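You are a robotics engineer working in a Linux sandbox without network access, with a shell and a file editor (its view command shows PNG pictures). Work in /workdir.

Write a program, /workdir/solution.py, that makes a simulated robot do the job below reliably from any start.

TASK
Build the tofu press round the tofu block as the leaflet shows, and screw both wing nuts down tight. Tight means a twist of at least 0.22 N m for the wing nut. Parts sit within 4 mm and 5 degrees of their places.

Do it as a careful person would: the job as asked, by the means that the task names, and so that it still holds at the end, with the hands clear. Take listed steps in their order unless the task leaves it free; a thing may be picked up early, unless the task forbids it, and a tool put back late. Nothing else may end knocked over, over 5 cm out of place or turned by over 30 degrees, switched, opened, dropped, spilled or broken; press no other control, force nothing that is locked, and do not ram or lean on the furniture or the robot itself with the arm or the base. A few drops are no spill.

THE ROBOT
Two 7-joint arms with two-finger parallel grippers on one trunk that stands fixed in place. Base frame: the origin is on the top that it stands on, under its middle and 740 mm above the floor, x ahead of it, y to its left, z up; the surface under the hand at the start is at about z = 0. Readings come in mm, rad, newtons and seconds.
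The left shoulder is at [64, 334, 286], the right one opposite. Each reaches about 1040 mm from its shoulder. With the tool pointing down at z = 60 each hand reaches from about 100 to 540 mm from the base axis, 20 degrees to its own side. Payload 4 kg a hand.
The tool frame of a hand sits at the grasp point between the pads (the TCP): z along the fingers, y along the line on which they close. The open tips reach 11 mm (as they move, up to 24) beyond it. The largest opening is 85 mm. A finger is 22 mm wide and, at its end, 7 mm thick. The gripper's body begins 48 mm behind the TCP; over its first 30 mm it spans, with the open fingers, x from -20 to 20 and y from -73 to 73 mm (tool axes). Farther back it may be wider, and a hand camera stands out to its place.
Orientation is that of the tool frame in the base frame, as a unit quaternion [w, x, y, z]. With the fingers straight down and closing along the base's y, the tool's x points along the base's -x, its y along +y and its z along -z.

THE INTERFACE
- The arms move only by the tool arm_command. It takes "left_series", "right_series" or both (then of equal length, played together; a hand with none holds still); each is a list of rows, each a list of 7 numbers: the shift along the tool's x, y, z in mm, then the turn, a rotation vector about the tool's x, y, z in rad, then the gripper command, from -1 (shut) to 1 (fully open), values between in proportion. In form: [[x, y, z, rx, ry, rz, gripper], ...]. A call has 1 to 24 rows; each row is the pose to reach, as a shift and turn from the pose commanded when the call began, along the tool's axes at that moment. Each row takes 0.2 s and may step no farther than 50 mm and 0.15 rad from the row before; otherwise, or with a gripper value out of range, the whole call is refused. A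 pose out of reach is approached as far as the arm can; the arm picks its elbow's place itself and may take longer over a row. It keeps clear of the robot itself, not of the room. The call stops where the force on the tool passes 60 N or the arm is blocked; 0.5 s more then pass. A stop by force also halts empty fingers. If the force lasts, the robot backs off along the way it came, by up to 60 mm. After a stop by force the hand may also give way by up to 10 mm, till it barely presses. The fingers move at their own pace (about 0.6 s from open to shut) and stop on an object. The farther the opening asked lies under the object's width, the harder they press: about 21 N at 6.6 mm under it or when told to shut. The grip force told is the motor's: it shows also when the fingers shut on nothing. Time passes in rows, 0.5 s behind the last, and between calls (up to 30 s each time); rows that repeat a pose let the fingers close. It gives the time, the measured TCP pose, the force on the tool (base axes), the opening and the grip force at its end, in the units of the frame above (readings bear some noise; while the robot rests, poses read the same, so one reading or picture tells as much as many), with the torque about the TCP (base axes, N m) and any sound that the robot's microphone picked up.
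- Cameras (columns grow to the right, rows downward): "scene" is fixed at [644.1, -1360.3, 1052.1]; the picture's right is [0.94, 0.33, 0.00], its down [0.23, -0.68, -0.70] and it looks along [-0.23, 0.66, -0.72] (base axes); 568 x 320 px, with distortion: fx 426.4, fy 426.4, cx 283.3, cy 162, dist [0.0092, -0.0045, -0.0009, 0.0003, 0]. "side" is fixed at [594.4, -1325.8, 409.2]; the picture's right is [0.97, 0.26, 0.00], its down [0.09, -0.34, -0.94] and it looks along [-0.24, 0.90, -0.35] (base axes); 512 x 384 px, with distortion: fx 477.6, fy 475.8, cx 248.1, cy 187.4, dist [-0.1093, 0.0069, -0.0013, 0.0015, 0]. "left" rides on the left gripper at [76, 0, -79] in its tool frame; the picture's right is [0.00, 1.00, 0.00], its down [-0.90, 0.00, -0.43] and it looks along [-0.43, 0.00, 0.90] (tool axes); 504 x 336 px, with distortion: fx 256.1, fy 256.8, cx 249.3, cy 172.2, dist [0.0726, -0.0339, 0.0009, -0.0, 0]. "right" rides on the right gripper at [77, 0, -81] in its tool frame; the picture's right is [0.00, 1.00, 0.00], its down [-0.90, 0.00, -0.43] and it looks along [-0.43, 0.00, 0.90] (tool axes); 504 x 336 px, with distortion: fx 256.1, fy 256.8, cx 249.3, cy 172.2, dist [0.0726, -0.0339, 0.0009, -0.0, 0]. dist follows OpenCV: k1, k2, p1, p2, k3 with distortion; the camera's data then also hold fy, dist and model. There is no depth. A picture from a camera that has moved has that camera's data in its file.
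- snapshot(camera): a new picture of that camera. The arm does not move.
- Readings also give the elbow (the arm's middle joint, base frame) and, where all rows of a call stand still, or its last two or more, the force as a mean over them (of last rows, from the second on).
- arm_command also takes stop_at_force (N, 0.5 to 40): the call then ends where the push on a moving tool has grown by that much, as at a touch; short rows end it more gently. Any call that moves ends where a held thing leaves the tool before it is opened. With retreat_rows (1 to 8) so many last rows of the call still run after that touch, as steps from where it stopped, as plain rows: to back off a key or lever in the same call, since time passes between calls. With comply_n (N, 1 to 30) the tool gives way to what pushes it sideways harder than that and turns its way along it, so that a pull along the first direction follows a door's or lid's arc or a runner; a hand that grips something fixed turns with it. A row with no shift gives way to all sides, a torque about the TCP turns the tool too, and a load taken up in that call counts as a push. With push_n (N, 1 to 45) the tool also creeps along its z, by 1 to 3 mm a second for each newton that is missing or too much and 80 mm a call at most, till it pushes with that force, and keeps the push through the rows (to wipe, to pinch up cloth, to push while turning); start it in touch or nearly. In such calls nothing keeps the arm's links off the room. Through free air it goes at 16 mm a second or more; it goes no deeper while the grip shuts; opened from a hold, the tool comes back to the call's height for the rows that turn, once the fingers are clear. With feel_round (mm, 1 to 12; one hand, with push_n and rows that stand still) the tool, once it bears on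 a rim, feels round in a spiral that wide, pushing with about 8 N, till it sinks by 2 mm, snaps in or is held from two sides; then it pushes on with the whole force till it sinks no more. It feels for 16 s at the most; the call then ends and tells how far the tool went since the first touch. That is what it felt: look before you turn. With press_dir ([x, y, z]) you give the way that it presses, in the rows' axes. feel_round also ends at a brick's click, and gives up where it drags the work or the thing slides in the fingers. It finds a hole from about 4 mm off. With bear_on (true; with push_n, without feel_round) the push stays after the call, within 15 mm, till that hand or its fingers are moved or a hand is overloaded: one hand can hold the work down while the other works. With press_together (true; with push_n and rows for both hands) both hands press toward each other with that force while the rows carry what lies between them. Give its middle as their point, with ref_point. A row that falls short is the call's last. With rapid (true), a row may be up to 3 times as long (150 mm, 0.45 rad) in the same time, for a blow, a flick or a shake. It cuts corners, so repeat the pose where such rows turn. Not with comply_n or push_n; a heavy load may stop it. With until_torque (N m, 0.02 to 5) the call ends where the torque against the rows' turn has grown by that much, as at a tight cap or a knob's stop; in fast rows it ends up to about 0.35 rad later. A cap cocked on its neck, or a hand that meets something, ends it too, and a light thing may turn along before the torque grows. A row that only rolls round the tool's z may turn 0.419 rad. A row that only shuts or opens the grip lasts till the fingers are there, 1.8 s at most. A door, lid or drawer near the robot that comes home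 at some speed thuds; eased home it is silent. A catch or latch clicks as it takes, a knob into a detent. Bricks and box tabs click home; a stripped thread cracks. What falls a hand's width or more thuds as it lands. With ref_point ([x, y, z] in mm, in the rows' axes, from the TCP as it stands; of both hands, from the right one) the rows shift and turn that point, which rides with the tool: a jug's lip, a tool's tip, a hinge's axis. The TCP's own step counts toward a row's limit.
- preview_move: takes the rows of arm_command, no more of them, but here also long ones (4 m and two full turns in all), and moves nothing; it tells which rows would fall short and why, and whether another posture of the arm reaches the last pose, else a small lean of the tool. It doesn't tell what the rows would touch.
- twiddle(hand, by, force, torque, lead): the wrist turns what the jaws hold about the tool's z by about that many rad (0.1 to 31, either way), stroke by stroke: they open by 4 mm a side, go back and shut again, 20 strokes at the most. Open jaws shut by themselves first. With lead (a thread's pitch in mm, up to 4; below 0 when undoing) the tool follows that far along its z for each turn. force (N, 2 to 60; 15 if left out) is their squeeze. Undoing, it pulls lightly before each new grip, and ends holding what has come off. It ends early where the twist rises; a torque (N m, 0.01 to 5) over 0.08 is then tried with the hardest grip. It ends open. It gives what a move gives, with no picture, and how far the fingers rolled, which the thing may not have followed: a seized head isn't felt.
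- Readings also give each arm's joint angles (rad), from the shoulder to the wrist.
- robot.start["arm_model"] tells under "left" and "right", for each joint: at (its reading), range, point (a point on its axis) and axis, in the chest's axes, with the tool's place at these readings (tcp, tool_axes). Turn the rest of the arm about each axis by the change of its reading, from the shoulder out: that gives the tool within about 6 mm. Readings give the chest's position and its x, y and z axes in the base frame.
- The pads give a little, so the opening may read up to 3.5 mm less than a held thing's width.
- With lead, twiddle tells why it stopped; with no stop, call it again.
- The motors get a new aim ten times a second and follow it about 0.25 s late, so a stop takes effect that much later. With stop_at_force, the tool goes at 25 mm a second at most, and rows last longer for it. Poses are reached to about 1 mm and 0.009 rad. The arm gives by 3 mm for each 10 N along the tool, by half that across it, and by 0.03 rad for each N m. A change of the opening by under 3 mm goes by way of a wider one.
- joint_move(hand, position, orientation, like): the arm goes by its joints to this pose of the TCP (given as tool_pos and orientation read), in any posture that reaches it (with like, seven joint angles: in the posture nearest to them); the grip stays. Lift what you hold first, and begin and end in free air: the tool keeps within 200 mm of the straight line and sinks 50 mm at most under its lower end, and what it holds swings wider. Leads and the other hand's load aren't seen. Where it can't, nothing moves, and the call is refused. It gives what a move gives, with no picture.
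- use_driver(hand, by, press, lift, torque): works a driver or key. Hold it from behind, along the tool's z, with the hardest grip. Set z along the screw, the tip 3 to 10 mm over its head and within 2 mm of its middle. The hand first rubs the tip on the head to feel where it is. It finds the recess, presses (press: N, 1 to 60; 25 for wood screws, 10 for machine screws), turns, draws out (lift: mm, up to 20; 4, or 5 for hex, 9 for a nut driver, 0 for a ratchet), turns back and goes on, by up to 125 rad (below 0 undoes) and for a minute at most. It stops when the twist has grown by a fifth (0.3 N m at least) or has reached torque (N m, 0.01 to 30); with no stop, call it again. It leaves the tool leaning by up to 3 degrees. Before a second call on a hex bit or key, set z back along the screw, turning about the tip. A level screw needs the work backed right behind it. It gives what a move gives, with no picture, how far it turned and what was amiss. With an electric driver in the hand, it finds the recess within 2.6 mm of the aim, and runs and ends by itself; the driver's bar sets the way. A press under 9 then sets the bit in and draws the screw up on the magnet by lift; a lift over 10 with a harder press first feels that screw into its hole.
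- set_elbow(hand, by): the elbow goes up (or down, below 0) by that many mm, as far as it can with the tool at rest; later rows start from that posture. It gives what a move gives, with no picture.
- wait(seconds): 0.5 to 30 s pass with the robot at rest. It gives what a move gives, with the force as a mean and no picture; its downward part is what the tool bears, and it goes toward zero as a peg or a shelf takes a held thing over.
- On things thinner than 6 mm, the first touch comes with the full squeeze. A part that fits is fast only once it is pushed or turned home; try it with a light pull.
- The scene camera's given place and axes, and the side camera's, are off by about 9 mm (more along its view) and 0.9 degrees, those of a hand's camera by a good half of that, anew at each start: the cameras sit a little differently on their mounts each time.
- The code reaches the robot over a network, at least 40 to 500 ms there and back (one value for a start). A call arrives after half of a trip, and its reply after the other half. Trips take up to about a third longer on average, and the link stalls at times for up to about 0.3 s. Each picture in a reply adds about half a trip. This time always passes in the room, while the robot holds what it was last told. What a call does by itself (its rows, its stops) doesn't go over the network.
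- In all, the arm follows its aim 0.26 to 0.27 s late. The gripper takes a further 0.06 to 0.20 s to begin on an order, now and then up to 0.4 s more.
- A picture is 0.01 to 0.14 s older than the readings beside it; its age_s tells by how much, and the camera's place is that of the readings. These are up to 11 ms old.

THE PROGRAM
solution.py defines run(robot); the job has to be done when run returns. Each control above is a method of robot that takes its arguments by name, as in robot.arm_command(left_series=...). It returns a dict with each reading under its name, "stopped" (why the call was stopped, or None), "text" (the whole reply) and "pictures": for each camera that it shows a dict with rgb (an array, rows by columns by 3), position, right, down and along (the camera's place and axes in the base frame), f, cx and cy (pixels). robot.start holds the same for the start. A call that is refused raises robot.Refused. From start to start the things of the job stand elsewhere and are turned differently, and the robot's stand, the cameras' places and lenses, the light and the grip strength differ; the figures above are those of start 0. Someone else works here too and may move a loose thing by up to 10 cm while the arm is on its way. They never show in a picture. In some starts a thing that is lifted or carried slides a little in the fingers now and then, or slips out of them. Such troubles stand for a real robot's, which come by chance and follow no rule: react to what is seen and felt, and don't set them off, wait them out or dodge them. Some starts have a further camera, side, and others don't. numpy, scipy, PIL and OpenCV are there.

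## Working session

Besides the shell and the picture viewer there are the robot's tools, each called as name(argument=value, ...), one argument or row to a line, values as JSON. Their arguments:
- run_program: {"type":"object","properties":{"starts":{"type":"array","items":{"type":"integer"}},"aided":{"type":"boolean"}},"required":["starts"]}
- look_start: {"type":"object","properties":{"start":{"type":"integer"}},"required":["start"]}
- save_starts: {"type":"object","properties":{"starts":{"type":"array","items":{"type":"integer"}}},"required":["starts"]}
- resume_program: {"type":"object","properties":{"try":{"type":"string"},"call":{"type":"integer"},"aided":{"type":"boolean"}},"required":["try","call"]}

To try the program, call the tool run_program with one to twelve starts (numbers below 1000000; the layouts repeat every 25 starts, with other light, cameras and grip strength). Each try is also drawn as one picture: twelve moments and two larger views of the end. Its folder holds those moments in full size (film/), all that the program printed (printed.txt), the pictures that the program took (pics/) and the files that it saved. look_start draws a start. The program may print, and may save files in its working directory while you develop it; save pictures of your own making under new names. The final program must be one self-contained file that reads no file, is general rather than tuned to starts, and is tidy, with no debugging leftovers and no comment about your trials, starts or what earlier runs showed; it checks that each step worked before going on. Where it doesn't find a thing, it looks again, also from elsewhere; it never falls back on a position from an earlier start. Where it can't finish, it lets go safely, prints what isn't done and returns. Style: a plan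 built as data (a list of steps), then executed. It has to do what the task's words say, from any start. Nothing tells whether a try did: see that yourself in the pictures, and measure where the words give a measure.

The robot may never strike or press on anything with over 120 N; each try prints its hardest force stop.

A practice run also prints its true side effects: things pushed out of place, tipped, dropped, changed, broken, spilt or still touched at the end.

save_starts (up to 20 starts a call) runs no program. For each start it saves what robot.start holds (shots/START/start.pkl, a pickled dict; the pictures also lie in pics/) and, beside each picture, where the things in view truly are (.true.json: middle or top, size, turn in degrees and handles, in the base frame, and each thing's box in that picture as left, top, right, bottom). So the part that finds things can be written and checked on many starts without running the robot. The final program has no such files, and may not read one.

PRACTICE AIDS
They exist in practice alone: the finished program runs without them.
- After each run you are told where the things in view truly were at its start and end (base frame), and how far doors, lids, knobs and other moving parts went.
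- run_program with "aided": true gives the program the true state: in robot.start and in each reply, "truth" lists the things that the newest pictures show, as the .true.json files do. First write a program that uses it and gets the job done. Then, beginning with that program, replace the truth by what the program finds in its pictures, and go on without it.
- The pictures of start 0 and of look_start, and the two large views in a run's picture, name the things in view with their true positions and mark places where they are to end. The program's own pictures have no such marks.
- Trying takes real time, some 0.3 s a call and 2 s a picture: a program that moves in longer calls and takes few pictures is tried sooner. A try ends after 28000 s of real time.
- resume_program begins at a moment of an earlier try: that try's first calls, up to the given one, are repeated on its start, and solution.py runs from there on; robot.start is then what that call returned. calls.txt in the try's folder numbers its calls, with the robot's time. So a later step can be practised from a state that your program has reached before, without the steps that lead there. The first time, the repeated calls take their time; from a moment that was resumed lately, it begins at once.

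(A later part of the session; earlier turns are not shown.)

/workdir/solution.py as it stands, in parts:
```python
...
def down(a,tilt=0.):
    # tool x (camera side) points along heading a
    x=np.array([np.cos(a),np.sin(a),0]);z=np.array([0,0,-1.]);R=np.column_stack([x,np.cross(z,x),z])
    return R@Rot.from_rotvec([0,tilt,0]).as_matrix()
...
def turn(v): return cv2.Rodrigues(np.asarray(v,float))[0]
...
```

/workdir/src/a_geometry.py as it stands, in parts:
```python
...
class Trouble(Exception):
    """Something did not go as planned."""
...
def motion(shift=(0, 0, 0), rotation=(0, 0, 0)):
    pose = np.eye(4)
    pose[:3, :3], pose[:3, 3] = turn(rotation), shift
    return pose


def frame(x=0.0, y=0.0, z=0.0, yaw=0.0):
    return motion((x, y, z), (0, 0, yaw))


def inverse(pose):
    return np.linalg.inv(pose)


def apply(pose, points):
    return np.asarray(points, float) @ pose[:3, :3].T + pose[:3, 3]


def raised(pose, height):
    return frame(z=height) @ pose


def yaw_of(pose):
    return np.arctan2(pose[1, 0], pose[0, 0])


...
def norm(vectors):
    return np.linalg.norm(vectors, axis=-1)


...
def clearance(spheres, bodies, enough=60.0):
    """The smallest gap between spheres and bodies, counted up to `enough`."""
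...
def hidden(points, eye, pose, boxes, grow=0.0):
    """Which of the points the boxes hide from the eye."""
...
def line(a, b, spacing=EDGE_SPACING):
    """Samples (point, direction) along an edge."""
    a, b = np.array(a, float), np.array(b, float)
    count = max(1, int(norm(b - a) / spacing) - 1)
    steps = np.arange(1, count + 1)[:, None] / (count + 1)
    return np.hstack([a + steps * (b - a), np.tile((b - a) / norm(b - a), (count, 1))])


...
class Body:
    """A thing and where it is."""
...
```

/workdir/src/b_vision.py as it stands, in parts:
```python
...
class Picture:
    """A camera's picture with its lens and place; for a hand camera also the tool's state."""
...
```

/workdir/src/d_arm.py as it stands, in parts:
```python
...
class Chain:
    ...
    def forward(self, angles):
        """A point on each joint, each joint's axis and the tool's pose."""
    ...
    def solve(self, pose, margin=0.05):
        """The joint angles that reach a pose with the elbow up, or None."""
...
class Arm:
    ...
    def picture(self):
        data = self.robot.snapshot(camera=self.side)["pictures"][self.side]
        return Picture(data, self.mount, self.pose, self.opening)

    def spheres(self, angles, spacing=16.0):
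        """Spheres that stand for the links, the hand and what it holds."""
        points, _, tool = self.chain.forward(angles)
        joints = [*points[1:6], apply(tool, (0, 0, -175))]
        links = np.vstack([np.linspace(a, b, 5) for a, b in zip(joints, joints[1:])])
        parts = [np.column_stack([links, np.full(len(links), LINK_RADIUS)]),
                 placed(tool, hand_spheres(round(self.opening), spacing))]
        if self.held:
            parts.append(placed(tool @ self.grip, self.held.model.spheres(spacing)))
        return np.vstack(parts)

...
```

```bash
cd /workdir; cat > src/e_room.py <<'E'
# ------------------------------------------------------------ moving about

PASSING_GAP = 16.0
PARKED = (0, -0.1, 0, 0.6, 0, 0.5, 0)


class Room:
    """What stands on and round the table, and moves of the arms that keep clear of it."""

    def __init__(self, robot):
        self.robot = robot
        self.arms = [Arm(robot, side) for side in ("right", "left")]
        self.homes = {arm: arm.pose for arm in self.arms}
        self.parked = set()
        self.things = []
        self.table = Body(TABLE, frame())
        self.fixtures = [Body(TRUNK, frame())] + [Body(PEDESTAL, frame(*arm.chain.shoulder[:2])) for arm in self.arms]
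        self.walls = []

    def other(self, arm):
        return self.arms[1 - self.arms.index(arm)]

    def obstacles(self, *but):
        return [body for body in self.things + self.fixtures + self.walls if body not in but]

    def free(self, arm, start, end):
        """Whether the arm can go by its joints from one posture to another."""
        other = self.other(arm)
        beside = other.spheres(other.angles, 45.0)
        obstacles = self.obstacles(arm.held) + [self.table]
        count = int(np.abs((end - start) * (750, 750, 400, 450, 350, 380, 130)).sum() / 28) + 1
        for share in sorted(np.linspace(0, 1, count), key=lambda s: (s * 4.0001) % 1):
            spheres = arm.spheres(start + share * (end - start))
            if clearance(spheres, obstacles, PASSING_GAP) < PASSING_GAP:
                return False
            few = np.vstack([spheres[:25], spheres[25::9]])
            if (cdist(few[:, :3], beside[:, :3]) - few[:, 3:] - beside[:, 3]).min() < 35:
                return False
        return True

    @staticmethod
    def lifted(arm, pose, angles, level):
        """The pose and posture straight above a pose, as near to a level as the arm reaches."""
        for height in np.arange(level - pose[2, 3], 1, -15.0):
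            higher = arm.chain.solve(raised(pose, height))
            if higher is not None and abs(higher[6] - angles[6]) < 1.5:
                return raised(pose, height), higher
        return pose, angles

    def route(self, arm, start, angles, goal):
        """The lowest way to a goal: a pose to rise to, and the postures to go through before sinking."""
        end = arm.chain.solve(goal)
        if end is None:
            return None
        for level in np.arange(min(start[2, 3], goal[2, 3], 420), 430, 30):
            top, first = self.lifted(arm, start, angles, level)
            last = self.lifted(arm, goal, end, level)[1]
            if not (self.free(arm, first, first) and self.free(arm, last, last)):
                continue
            if self.free(arm, first, last):
                return top, [last]
            via = arm.chain.forward((first + last) / 2)[2]
            outward = via[:2, 3] - arm.chain.shoulder[:2]
            via[:3, 3] = *(via[:2, 3] - outward * (1 - np.clip(norm(outward), 330, 480) / norm(outward))), level + 30
            middle = arm.chain.solve(via)
            if middle is not None and self.free(arm, first, middle) and self.free(arm, middle, last):
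                return top, [middle, last]
        return None

    @staticmethod
    def swing(arm, end):
        """Go by the joints, in pieces that keep the tool near a straight line."""
        start = arm.angles
        path = np.array([arm.chain.forward(angles)[2][:3, 3] for angles in np.linspace(start, end, 7)])
        if norm(path - np.linspace(path[0], path[-1], 7)).max() > 90 or path[:, 2].min() < path[::6, 2].min() - 25:
            Room.swing(arm, (start + end) / 2)
            Room.swing(arm, end)
        else:
            arm.swing(end)

    def travel(self, arm, goal, way=None):
        """Take the tool to a goal: up, across and down."""
        way = way or self.route(arm, arm.pose, arm.angles, goal)
        if way is None:
            raise Trouble(f"the {arm.side} arm has no free way")
        self.parked.discard(arm)
        if way[0][2, 3] > arm.pose[2, 3] + 1 and not arm.line(way[0]):
            raise Trouble(f"the {arm.side} arm was stopped: {arm.stopped}")
        for angles in way[1]:
            self.swing(arm, angles)
        if arm.aim[2, 3] > goal[2, 3] + 1 and not arm.line(goal, stop_at_force=8):
            stopped = arm.stopped
            arm.line(raised(arm.pose, 25))
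            raise Trouble(f"the {arm.side} hand met something on its way down: {stopped}")

    def park(self, arm):
        """Raise an arm over its own foot, out of the other's way."""
        if arm in self.parked:
            return
        outward = self.homes[arm][:2, 3] - arm.chain.shoulder[:2]
        end = np.array(PARKED, float)
        end[0], end[6] = arm.chain.senses[0] * np.arctan2(outward[1], outward[0]), np.clip(arm.angles[6], -2, 2)
        for level in np.arange(arm.pose[2, 3], max(arm.pose[2, 3], 420) + 1, 40):
            top, first = self.lifted(arm, arm.pose, arm.angles, level)
            upright = np.append(first[0], end[1:])
            for postures in ([first, end], [first, upright, end]):
                if all(self.free(arm, a, b) for a, b in zip(postures, postures[1:])):
                    arm.line(top)
                    for angles in postures[1:]:
                        self.swing(arm, angles)
                    self.parked.add(arm)
                    return
        raise Trouble(f"the {arm.side} arm has no free way to stand aside")

    def look(self, arm, target, distance, heading=None, tilt=0.35):
        """Take a picture of a point from a distance, with the camera on the side `heading` if it can be."""
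        self.park(self.other(arm))
        target, choices = np.array(target, float), []
        sight = arm.camera[:3, :3] @ turn((0.13, 0, 0))[:, 2]
        for yaw, lean, back in product(np.arange(-6, 6) * np.pi / 6, (0, -0.3, 0.3, -0.6, 0.65), (1, 1.3, 1.7)):
            pose = frame(yaw=(heading or 0) + yaw) @ FINGERS_DOWN @ motion(rotation=(0, tilt + lean, 0))
            eye = target - pose[:3, :3] @ sight * distance * back
            pose[:3, 3] = eye - pose[:3, :3] @ arm.camera[:3, 3]
            cost = 5 * abs(lean) + 6 * (back - 1)
            angles = arm.chain.solve(pose, 0.12)
            if angles is not None:
                cost += 0.3 * np.abs(angles - arm.angles).max() if heading is None else 1.5 * abs(yaw)
                choices.append((cost, eye, pose, angles))
        for _, eye, pose, angles in sorted(choices, key=lambda choice: choice[0]):
            screens = [body for body in self.obstacles() if body.model.height > 200]
            if any(hidden(target[None], eye, body.pose, body.model.boxes).any() for body in screens):
                continue
            way = self.free(arm, angles, angles) and self.route(arm, arm.pose, arm.angles, pose)
            if way:
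                self.travel(arm, pose, way)
                return arm.picture()
        raise Trouble(f"the {arm.side} camera cannot get a view of {np.round(target)}")


E
cat > build.sh <<'E'
#!/bin/bash
cd /workdir; cat src/*.py "$@" > solution.py; python3 -m py_compile solution.py
E
chmod +x build.sh
cat > dev/collect.py <<'E'
import pickle,time
def run(robot):
    room=Room(robot);log=[];TT=[]
    def addtruth(tr):
        for t in tr:
            if not any(u['name']==t['name'] and u['centre']==t['centre'] for u in TT): TT.append(t)
    addtruth(robot.start['truth'])
    osnap=robot.snapshot
    def pic(self):
        r=self.robot.snapshot(camera=self.side);addtruth(r['truth']);d=r['pictures'][self.side];log.append((self.side,d,self.pose,self.opening));return Picture(d,self.mount,self.pose,self.opening)
    Arm.picture=pic
    try:
        middle=np.mean([a.pose[:2,3] for a in room.arms],0)
        for arm in room.arms:
            out=arm.pose[:2,3]-arm.chain.shoulder[:2];spot=arm.chain.shoulder[:2]+out*min(1,450/norm(out))
            arm.line(raised(arm.pose,max(0,320-arm.pose[2,3])))
            away=np.arctan2(*(spot-middle)[::-1])
            q=next(q for q in (arm.chain.solve(frame(*spot,410,away+d)@FINGERS_DOWN,.15) for d in(0,.4,-.4)) if q is not None)
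            room.swing(arm,q)
        for arm in room.arms: arm.picture()
        N={'press base':BASE,'tofu press leaflet':LEAFLET}
        for t in TT:
            if t['name'] in N: room.things.append(Body(N[t['name']],frame(*t['centre'][:2],0,np.radians(t['yaw']))))
        base=[b for b in room.things if b.model is BASE][0];leaf=[b for b in room.things if b.model is LEAFLET][0]
        room.walls=[Body(WALL,base.pose@frame(y=(inverse(base.pose)@leaf.pose)[1,3]+130))]
        arm=room.arms[0];y=yaw_of(base.pose)
        for tg,d,h,t in [((-220,-70,0),470,None,.4),((60,-110,0),470,None,.4),((370,-70,0),470,None,.4),((60,0,20),300,y-1.57,.1),((60,0,20),330,y,.45),((60,0,20),330,y+1.57,.3),((60,0,20),290,y+3.14,0)]:
            t0=time.process_time()
            try: room.look(arm,apply(base.pose,tg),d,h,t)
            except Trouble as e: print('TROUBLE',e)
            print(round(time.process_time()-t0,1),end=' ')
    finally:
        pickle.dump(dict(log=log,truth=TT,start=robot.start),open('log.pkl','wb'))
E
./build.sh dev/collect.py
```

```text
(no output)
```

run_program(
  starts=[15,3],
  aided=true,
)

```text
start 15: the program ran to its end; ended at 32 s after 6 calls; force stops 0; side effects: none; picture: runs/009_start15/film.png
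truly, at the start (base frame, mm): drain board middle [695.0, 160.0, 8.0], turned -38.0 degrees; tofu block middle [204.0, 79.0, 22.0], turned -90.0 degrees; long side board middle [408.0, -38.0, 43.0], turned -82.0 degrees; long side board middle [415.0, -85.0, 43.0], turned -82.0 degrees; short end board middle [396.0, 57.0, 40.0], turned -82.0 degrees; short end board middle [402.0, 10.0, 40.0], turned -82.0 degrees; pressing lid middle [534.0, 216.0, 20.0], turned -41.0 degrees; cross bar middle [838.0, 15.0, 8.0], turned -72.0 degrees; wing nut middle [841.0, 189.0, 11.0], turned 166.0 degrees; wing nut middle [598.0, 97.0, 11.0], turned -124.0 degrees; board stand middle [405.0, -14.0, 8.0], turned -172.0 degrees; tofu press leaflet middle [682.0, -254.0, 133.0], turned 178.0 degrees; oblong saucer middle [204.0, 79.0, 5.0], turned -87.0 degrees; press base middle [650.0, -20.0, 71.0], turned -180.0 degrees
truly, at the end (base frame, mm): drain board middle [695.0, 160.0, 8.0], turned -38.0 degrees; tofu block middle [204.0, 79.0, 22.0], turned -90.0 degrees; long side board middle [408.0, -38.0, 43.0], turned -82.0 degrees; long side board middle [415.0, -85.0, 43.0], turned -82.0 degrees; short end board middle [396.0, 57.0, 40.0], turned -82.0 degrees; short end board middle [402.0, 10.0, 40.0], turned -82.0 degrees; pressing lid middle [534.0, 216.0, 20.0], turned -41.0 degrees; cross bar middle [838.0, 15.0, 8.0], turned -72.0 degrees; wing nut middle [841.0, 189.0, 11.0], turned 166.0 degrees; wing nut middle [598.0, 97.0, 11.0], turned -124.0 degrees; tofu press leaflet middle [682.0, -254.0, 133.0], turned 178.0 degrees; board stand middle [405.0, -14.0, 8.0], turned -172.0 degrees
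TROUBLE the left arm has no free way to stand aside
0.0 TROUBLE the left arm has no free way to stand aside
0.0 TROUBLE the left arm has no free way to stand aside
0.0 TROUBLE the left arm has no free way to stand aside
0.0 TROUBLE the left arm has no free way to stand aside
0.0 TROUBLE the left arm has no free way to stand aside
0.0 TROUBLE the left arm has no free way to stand aside
0.0

start 3: the program ran to its end; ended at 23 s after 6 calls; force stops 0; side effects: none; picture: runs/009_start3/film.png
truly, at the start (base frame, mm): drain board middle [180.0, 66.0, 8.0], turned -83.0 degrees; tofu block middle [549.0, -578.0, 22.0], turned 64.0 degrees; long side board middle [487.0, -340.0, 43.0], turned 48.0 degrees; long side board middle [519.0, -304.0, 43.0], turned 48.0 degrees; short end board middle [423.0, -411.0, 40.0], turned 48.0 degrees; short end board middle [455.0, -375.0, 40.0], turned 48.0 degrees; pressing lid middle [225.0, -473.0, 20.0], turned 113.0 degrees; cross bar middle [31.0, -179.0, 8.0], turned -162.0 degrees; wing nut middle [153.0, -300.0, 11.0], turned -137.0 degrees; wing nut middle [528.0, -194.0, 11.0], turned 18.0 degrees; tofu press leaflet middle [579.0, 3.0, 133.0], turned -46.0 degrees; oblong saucer middle [549.0, -578.0, 5.0], turned 67.0 degrees; board stand middle [471.0, -358.0, 8.0], turned -42.0 degrees; press base middle [332.0, -163.0, 71.0], turned -45.0 degrees
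truly, at the end (base frame, mm): drain board middle [180.0, 66.0, 8.0], turned -83.0 degrees; tofu block middle [549.0, -578.0, 22.0], turned 64.0 degrees; long side board middle [487.0, -340.0, 43.0], turned 48.0 degrees; long side board middle [519.0, -304.0, 43.0], turned 48.0 degrees; short end board middle [423.0, -411.0, 40.0], turned 48.0 degrees; short end board middle [455.0, -375.0, 40.0], turned 48.0 degrees; pressing lid middle [225.0, -473.0, 20.0], turned 113.0 degrees; cross bar middle [31.0, -179.0, 8.0], turned -162.0 degrees; wing nut middle [153.0, -300.0, 11.0], turned -137.0 degrees; wing nut middle [528.0, -194.0, 11.0], turned 18.0 degrees; tofu press leaflet middle [579.0, 3.0, 133.0], turned -46.0 degrees; oblong saucer middle [549.0, -578.0, 5.0], turned 67.0 degrees
TROUBLE the left arm has no free way to stand aside
0.0 TROUBLE the left arm has no free way to stand aside
0.0 TROUBLE the left arm has no free way to stand aside
0.0 TROUBLE the left arm has no free way to stand aside
0.0 TROUBLE the left arm has no free way to stand aside
0.0 TROUBLE the left arm has no free way to stand aside
0.0 TROUBLE the left arm has no free way to stand aside
0.0
```

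```bash
cd /workdir; sed -i 's/joints = \[\*points\[1:6\]/joints = [*points[2:6]/' src/d_arm.py; sed -i 's/spheres\[:25\], spheres\[25::9\]/spheres[:20], spheres[20::9]/' src/e_room.py; ./build.sh dev/collect.py
```

```text
(no output)
```

run_program(
  starts=[15,3],
  aided=true,
)

```text
start 15: the program ran to its end; ended at 39 s after 9 calls; force stops 0; side effects: none; picture: runs/010_start15/film.png
truly, at the start (base frame, mm): drain board middle [695.0, 160.0, 8.0], turned -38.0 degrees; tofu block middle [204.0, 79.0, 22.0], turned -90.0 degrees; long side board middle [408.0, -38.0, 43.0], turned -82.0 degrees; long side board middle [415.0, -85.0, 43.0], turned -82.0 degrees; short end board middle [396.0, 57.0, 40.0], turned -82.0 degrees; short end board middle [402.0, 10.0, 40.0], turned -82.0 degrees; pressing lid middle [534.0, 216.0, 20.0], turned -41.0 degrees; cross bar middle [838.0, 15.0, 8.0], turned -72.0 degrees; wing nut middle [841.0, 189.0, 11.0], turned 166.0 degrees; wing nut middle [598.0, 97.0, 11.0], turned -124.0 degrees; board stand middle [405.0, -14.0, 8.0], turned -172.0 degrees; tofu press leaflet middle [682.0, -254.0, 133.0], turned 178.0 degrees; oblong saucer middle [204.0, 79.0, 5.0], turned -87.0 degrees; press base middle [650.0, -20.0, 71.0], turned -180.0 degrees
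truly, at the end (base frame, mm): drain board middle [695.0, 160.0, 8.0], turned -38.0 degrees; tofu block middle [204.0, 79.0, 22.0], turned -90.0 degrees; long side board middle [408.0, -38.0, 43.0], turned -82.0 degrees; long side board middle [415.0, -85.0, 43.0], turned -82.0 degrees; short end board middle [396.0, 57.0, 40.0], turned -82.0 degrees; short end board middle [402.0, 10.0, 40.0], turned -82.0 degrees; pressing lid middle [534.0, 216.0, 20.0], turned -41.0 degrees; cross bar middle [838.0, 15.0, 8.0], turned -72.0 degrees; wing nut middle [841.0, 189.0, 11.0], turned 166.0 degrees; wing nut middle [598.0, 97.0, 11.0], turned -124.0 degrees; tofu press leaflet middle [682.0, -254.0, 133.0], turned 178.0 degrees; board stand middle [405.0, -14.0, 8.0], turned -172.0 degrees
TROUBLE the right camera cannot get a view of [870.  50.   0.]
0.2 TROUBLE the right camera cannot get a view of [590.  90.   0.]
0.2 TROUBLE the right camera cannot get a view of [280.  50.   0.]
0.3 TROUBLE the right camera cannot get a view of [590. -20.  20.]
1.2 TROUBLE the right camera cannot get a view of [590. -20.  20.]
0.8 TROUBLE the right camera cannot get a view of [590. -20.  20.]
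0.7 TROUBLE the right camera cannot get a view of [590. -20.  20.]
1.0

start 3: the program ran to its end; ended at 83 s after 24 calls; force stops 0; side effects: none; picture: runs/010_start3/film.png
truly, at the start (base frame, mm): drain board middle [180.0, 66.0, 8.0], turned -83.0 degrees; tofu block middle [549.0, -578.0, 22.0], turned 64.0 degrees; long side board middle [487.0, -340.0, 43.0], turned 48.0 degrees; long side board middle [519.0, -304.0, 43.0], turned 48.0 degrees; short end board middle [423.0, -411.0, 40.0], turned 48.0 degrees; short end board middle [455.0, -375.0, 40.0], turned 48.0 degrees; pressing lid middle [225.0, -473.0, 20.0], turned 113.0 degrees; cross bar middle [31.0, -179.0, 8.0], turned -162.0 degrees; wing nut middle [153.0, -300.0, 11.0], turned -137.0 degrees; wing nut middle [528.0, -194.0, 11.0], turned 18.0 degrees; tofu press leaflet middle [579.0, 3.0, 133.0], turned -46.0 degrees; oblong saucer middle [549.0, -578.0, 5.0], turned 67.0 degrees; board stand middle [471.0, -358.0, 8.0], turned -42.0 degrees; press base middle [332.0, -163.0, 71.0], turned -45.0 degrees
truly, at the end (base frame, mm): drain board middle [180.0, 66.0, 8.0], turned -83.0 degrees; tofu block middle [549.0, -578.0, 22.0], turned 64.0 degrees; long side board middle [487.0, -340.0, 43.0], turned 48.0 degrees; long side board middle [519.0, -304.0, 43.0], turned 48.0 degrees; short end board middle [423.0, -411.0, 40.0], turned 48.0 degrees; short end board middle [455.0, -375.0, 40.0], turned 48.0 degrees; pressing lid middle [225.0, -473.0, 20.0], turned 113.0 degrees; cross bar middle [31.0, -179.0, 8.0], turned -162.0 degrees; wing nut middle [153.0, -300.0, 11.0], turned -137.0 degrees; wing nut middle [528.0, -194.0, 11.0], turned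 18.0 degrees; press base middle [332.0, -163.0, 71.0], turned -45.0 degrees; board stand middle [471.0, -358.0, 8.0], turned -42.0 degrees; tofu press leaflet middle [579.0, 3.0, 133.0], turned -46.0 degrees
0.3 0.2 0.1 0.3 0.2 0.2 0.2
```

```bash
cd /workdir; cat > dev/m3.py <<'E'
import pickle,numpy as np,cv2,sys
ims=[]
for d in sys.argv[1:]:
  for i,l in enumerate(pickle.load(open(d+'/log.pkl','rb'))['log']):
    im=l[1]['rgb'][:,:,::-1].copy();cv2.putText(im,f'{i} {l[0]}',(5,20),0,.6,(0,255,255));ims.append(cv2.resize(im,None,fx=.55,fy=.55,interpolation=cv2.INTER_AREA))
while len(ims)%6: ims.append(ims[0]*0)
cv2.imwrite('pics/m.png',np.vstack([np.hstack(ims[i:i+6]) for i in range(0,len(ims),6)]))
E
python3 dev/m3.py runs/010_*
```

```text
(no output)
```

View /workdir/pics/m.png

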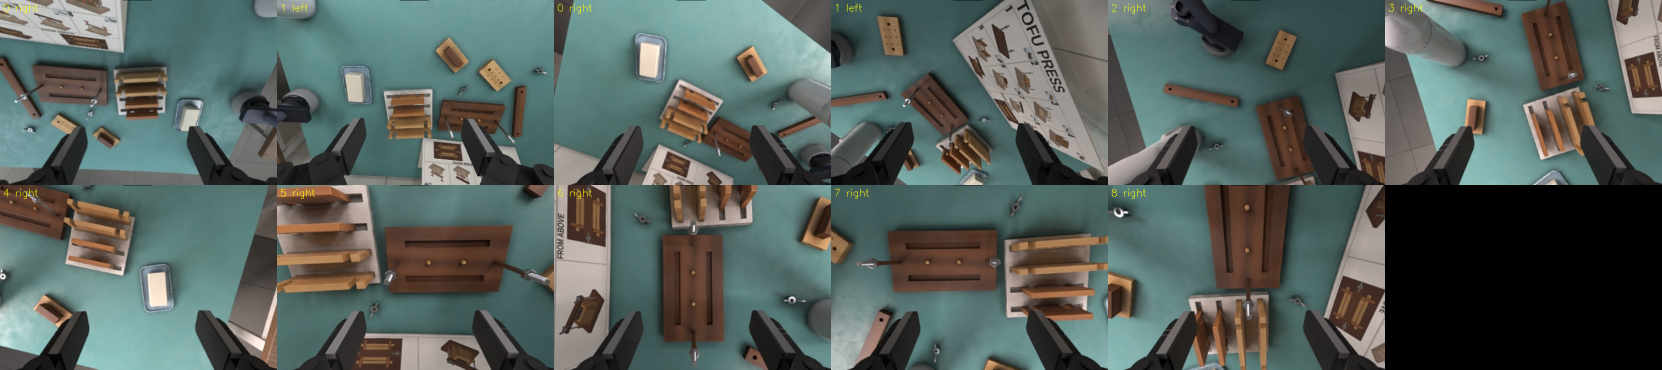

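```bash
cd /workdir && ls -la . src dev runs | head -100 && cat build.sh
```

```text
.:
total 80
drwxr-xr-x  9 agent agent  4096 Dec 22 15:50 .
drwxr-xr-x 22 root  root   4096 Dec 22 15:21 ..
drwxr-xr-x  2 agent agent  4096 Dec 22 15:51 __pycache__
-rwxr-xr-x  1 agent agent    92 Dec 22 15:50 build.sh
drwxr-xr-x  2 agent agent  4096 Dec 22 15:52 dev
drwxr-xr-x  2 agent agent  4096 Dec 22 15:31 pics
drwxr-xr-x 12 agent agent  4096 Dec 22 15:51 runs
drwxr-xr-x 32 agent agent  4096 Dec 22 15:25 shots
-rw-r--r--  1 agent agent 35382 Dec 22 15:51 solution.py
drwxr-xr-x  2 agent agent  4096 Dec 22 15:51 src
drwxr-xr-x  3 agent agent  4096 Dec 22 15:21 start0

dev:
total 72
drwxr-xr-x 2 agent agent 4096 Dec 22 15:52 .
drwxr-xr-x 9 agent agent 4096 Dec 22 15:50 ..
-rw-r--r-- 1 agent agent  228 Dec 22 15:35 cal2.pkl
-rw-r--r-- 1 agent agent 1982 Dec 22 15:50 collect.py
-rw-r--r-- 1 agent agent  457 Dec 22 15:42 grip.py
-rw-r--r-- 1 agent agent 1426 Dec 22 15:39 kin.py
-rw-r--r-- 1 agent agent 1574 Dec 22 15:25 lay.py
-rw-r--r-- 1 agent agent  339 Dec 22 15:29 leaf.py
-rw-r--r-- 1 agent agent  463 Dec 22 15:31 m2.py
-rw-r--r-- 1 agent agent  427 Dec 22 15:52 m3.py
-rw-r--r-- 1 agent agent 6684 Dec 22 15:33 meas.py
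-rw-r--r-- 1 agent agent  451 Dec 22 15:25 mont.py
-rw-r--r-- 1 agent agent 1303 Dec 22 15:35 orth.py
-rw-r--r-- 1 agent agent  475 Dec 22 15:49 rel.py
-rw-r--r-- 1 agent agent 1023 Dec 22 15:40 walls.py
-rw-r--r-- 1 agent agent 2209 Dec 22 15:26 xlib.py
-rw-r--r-- 1 agent agent  578 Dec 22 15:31 zoom.py

runs:
total 48
drwxr-xr-x 12 agent agent 4096 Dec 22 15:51 .
drwxr-xr-x  9 agent agent 4096 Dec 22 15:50 ..
drwxr-xr-x  3 agent agent 4096 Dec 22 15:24 002_start1
drwxr-xr-x  4 agent agent 4096 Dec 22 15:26 004_start0
drwxr-xr-x  4 agent agent 4096 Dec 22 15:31 005_start2
drwxr-xr-x  4 agent agent 4096 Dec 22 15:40 006_start2
drwxr-xr-x  4 agent agent 4096 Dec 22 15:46 007_start0
drwxr-xr-x  4 agent agent 4096 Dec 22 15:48 008_start0
drwxr-xr-x  4 agent agent 4096 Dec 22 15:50 009_start15
drwxr-xr-x  4 agent agent 4096 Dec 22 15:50 009_start3
drwxr-xr-x  4 agent agent 4096 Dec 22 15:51 010_start15
drwxr-xr-x  4 agent agent 4096 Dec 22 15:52 010_start3

src:
total 48
drwxr-xr-x 2 agent agent 4096 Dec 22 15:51 .
drwxr-xr-x 9 agent agent 4096 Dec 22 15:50 ..
-rw-r--r-- 1 agent agent 9923 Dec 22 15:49 a_geometry.py
-rw-r--r-- 1 agent agent 9327 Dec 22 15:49 b_vision.py
-rw-r--r-- 1 agent agent 7178 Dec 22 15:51 d_arm.py
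-rw-r--r-- 1 agent agent 6972 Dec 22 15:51 e_room.py
#!/bin/bash
cd /workdir; cat src/*.py "$@" > solution.py; python3 -m py_compile solution.py
```

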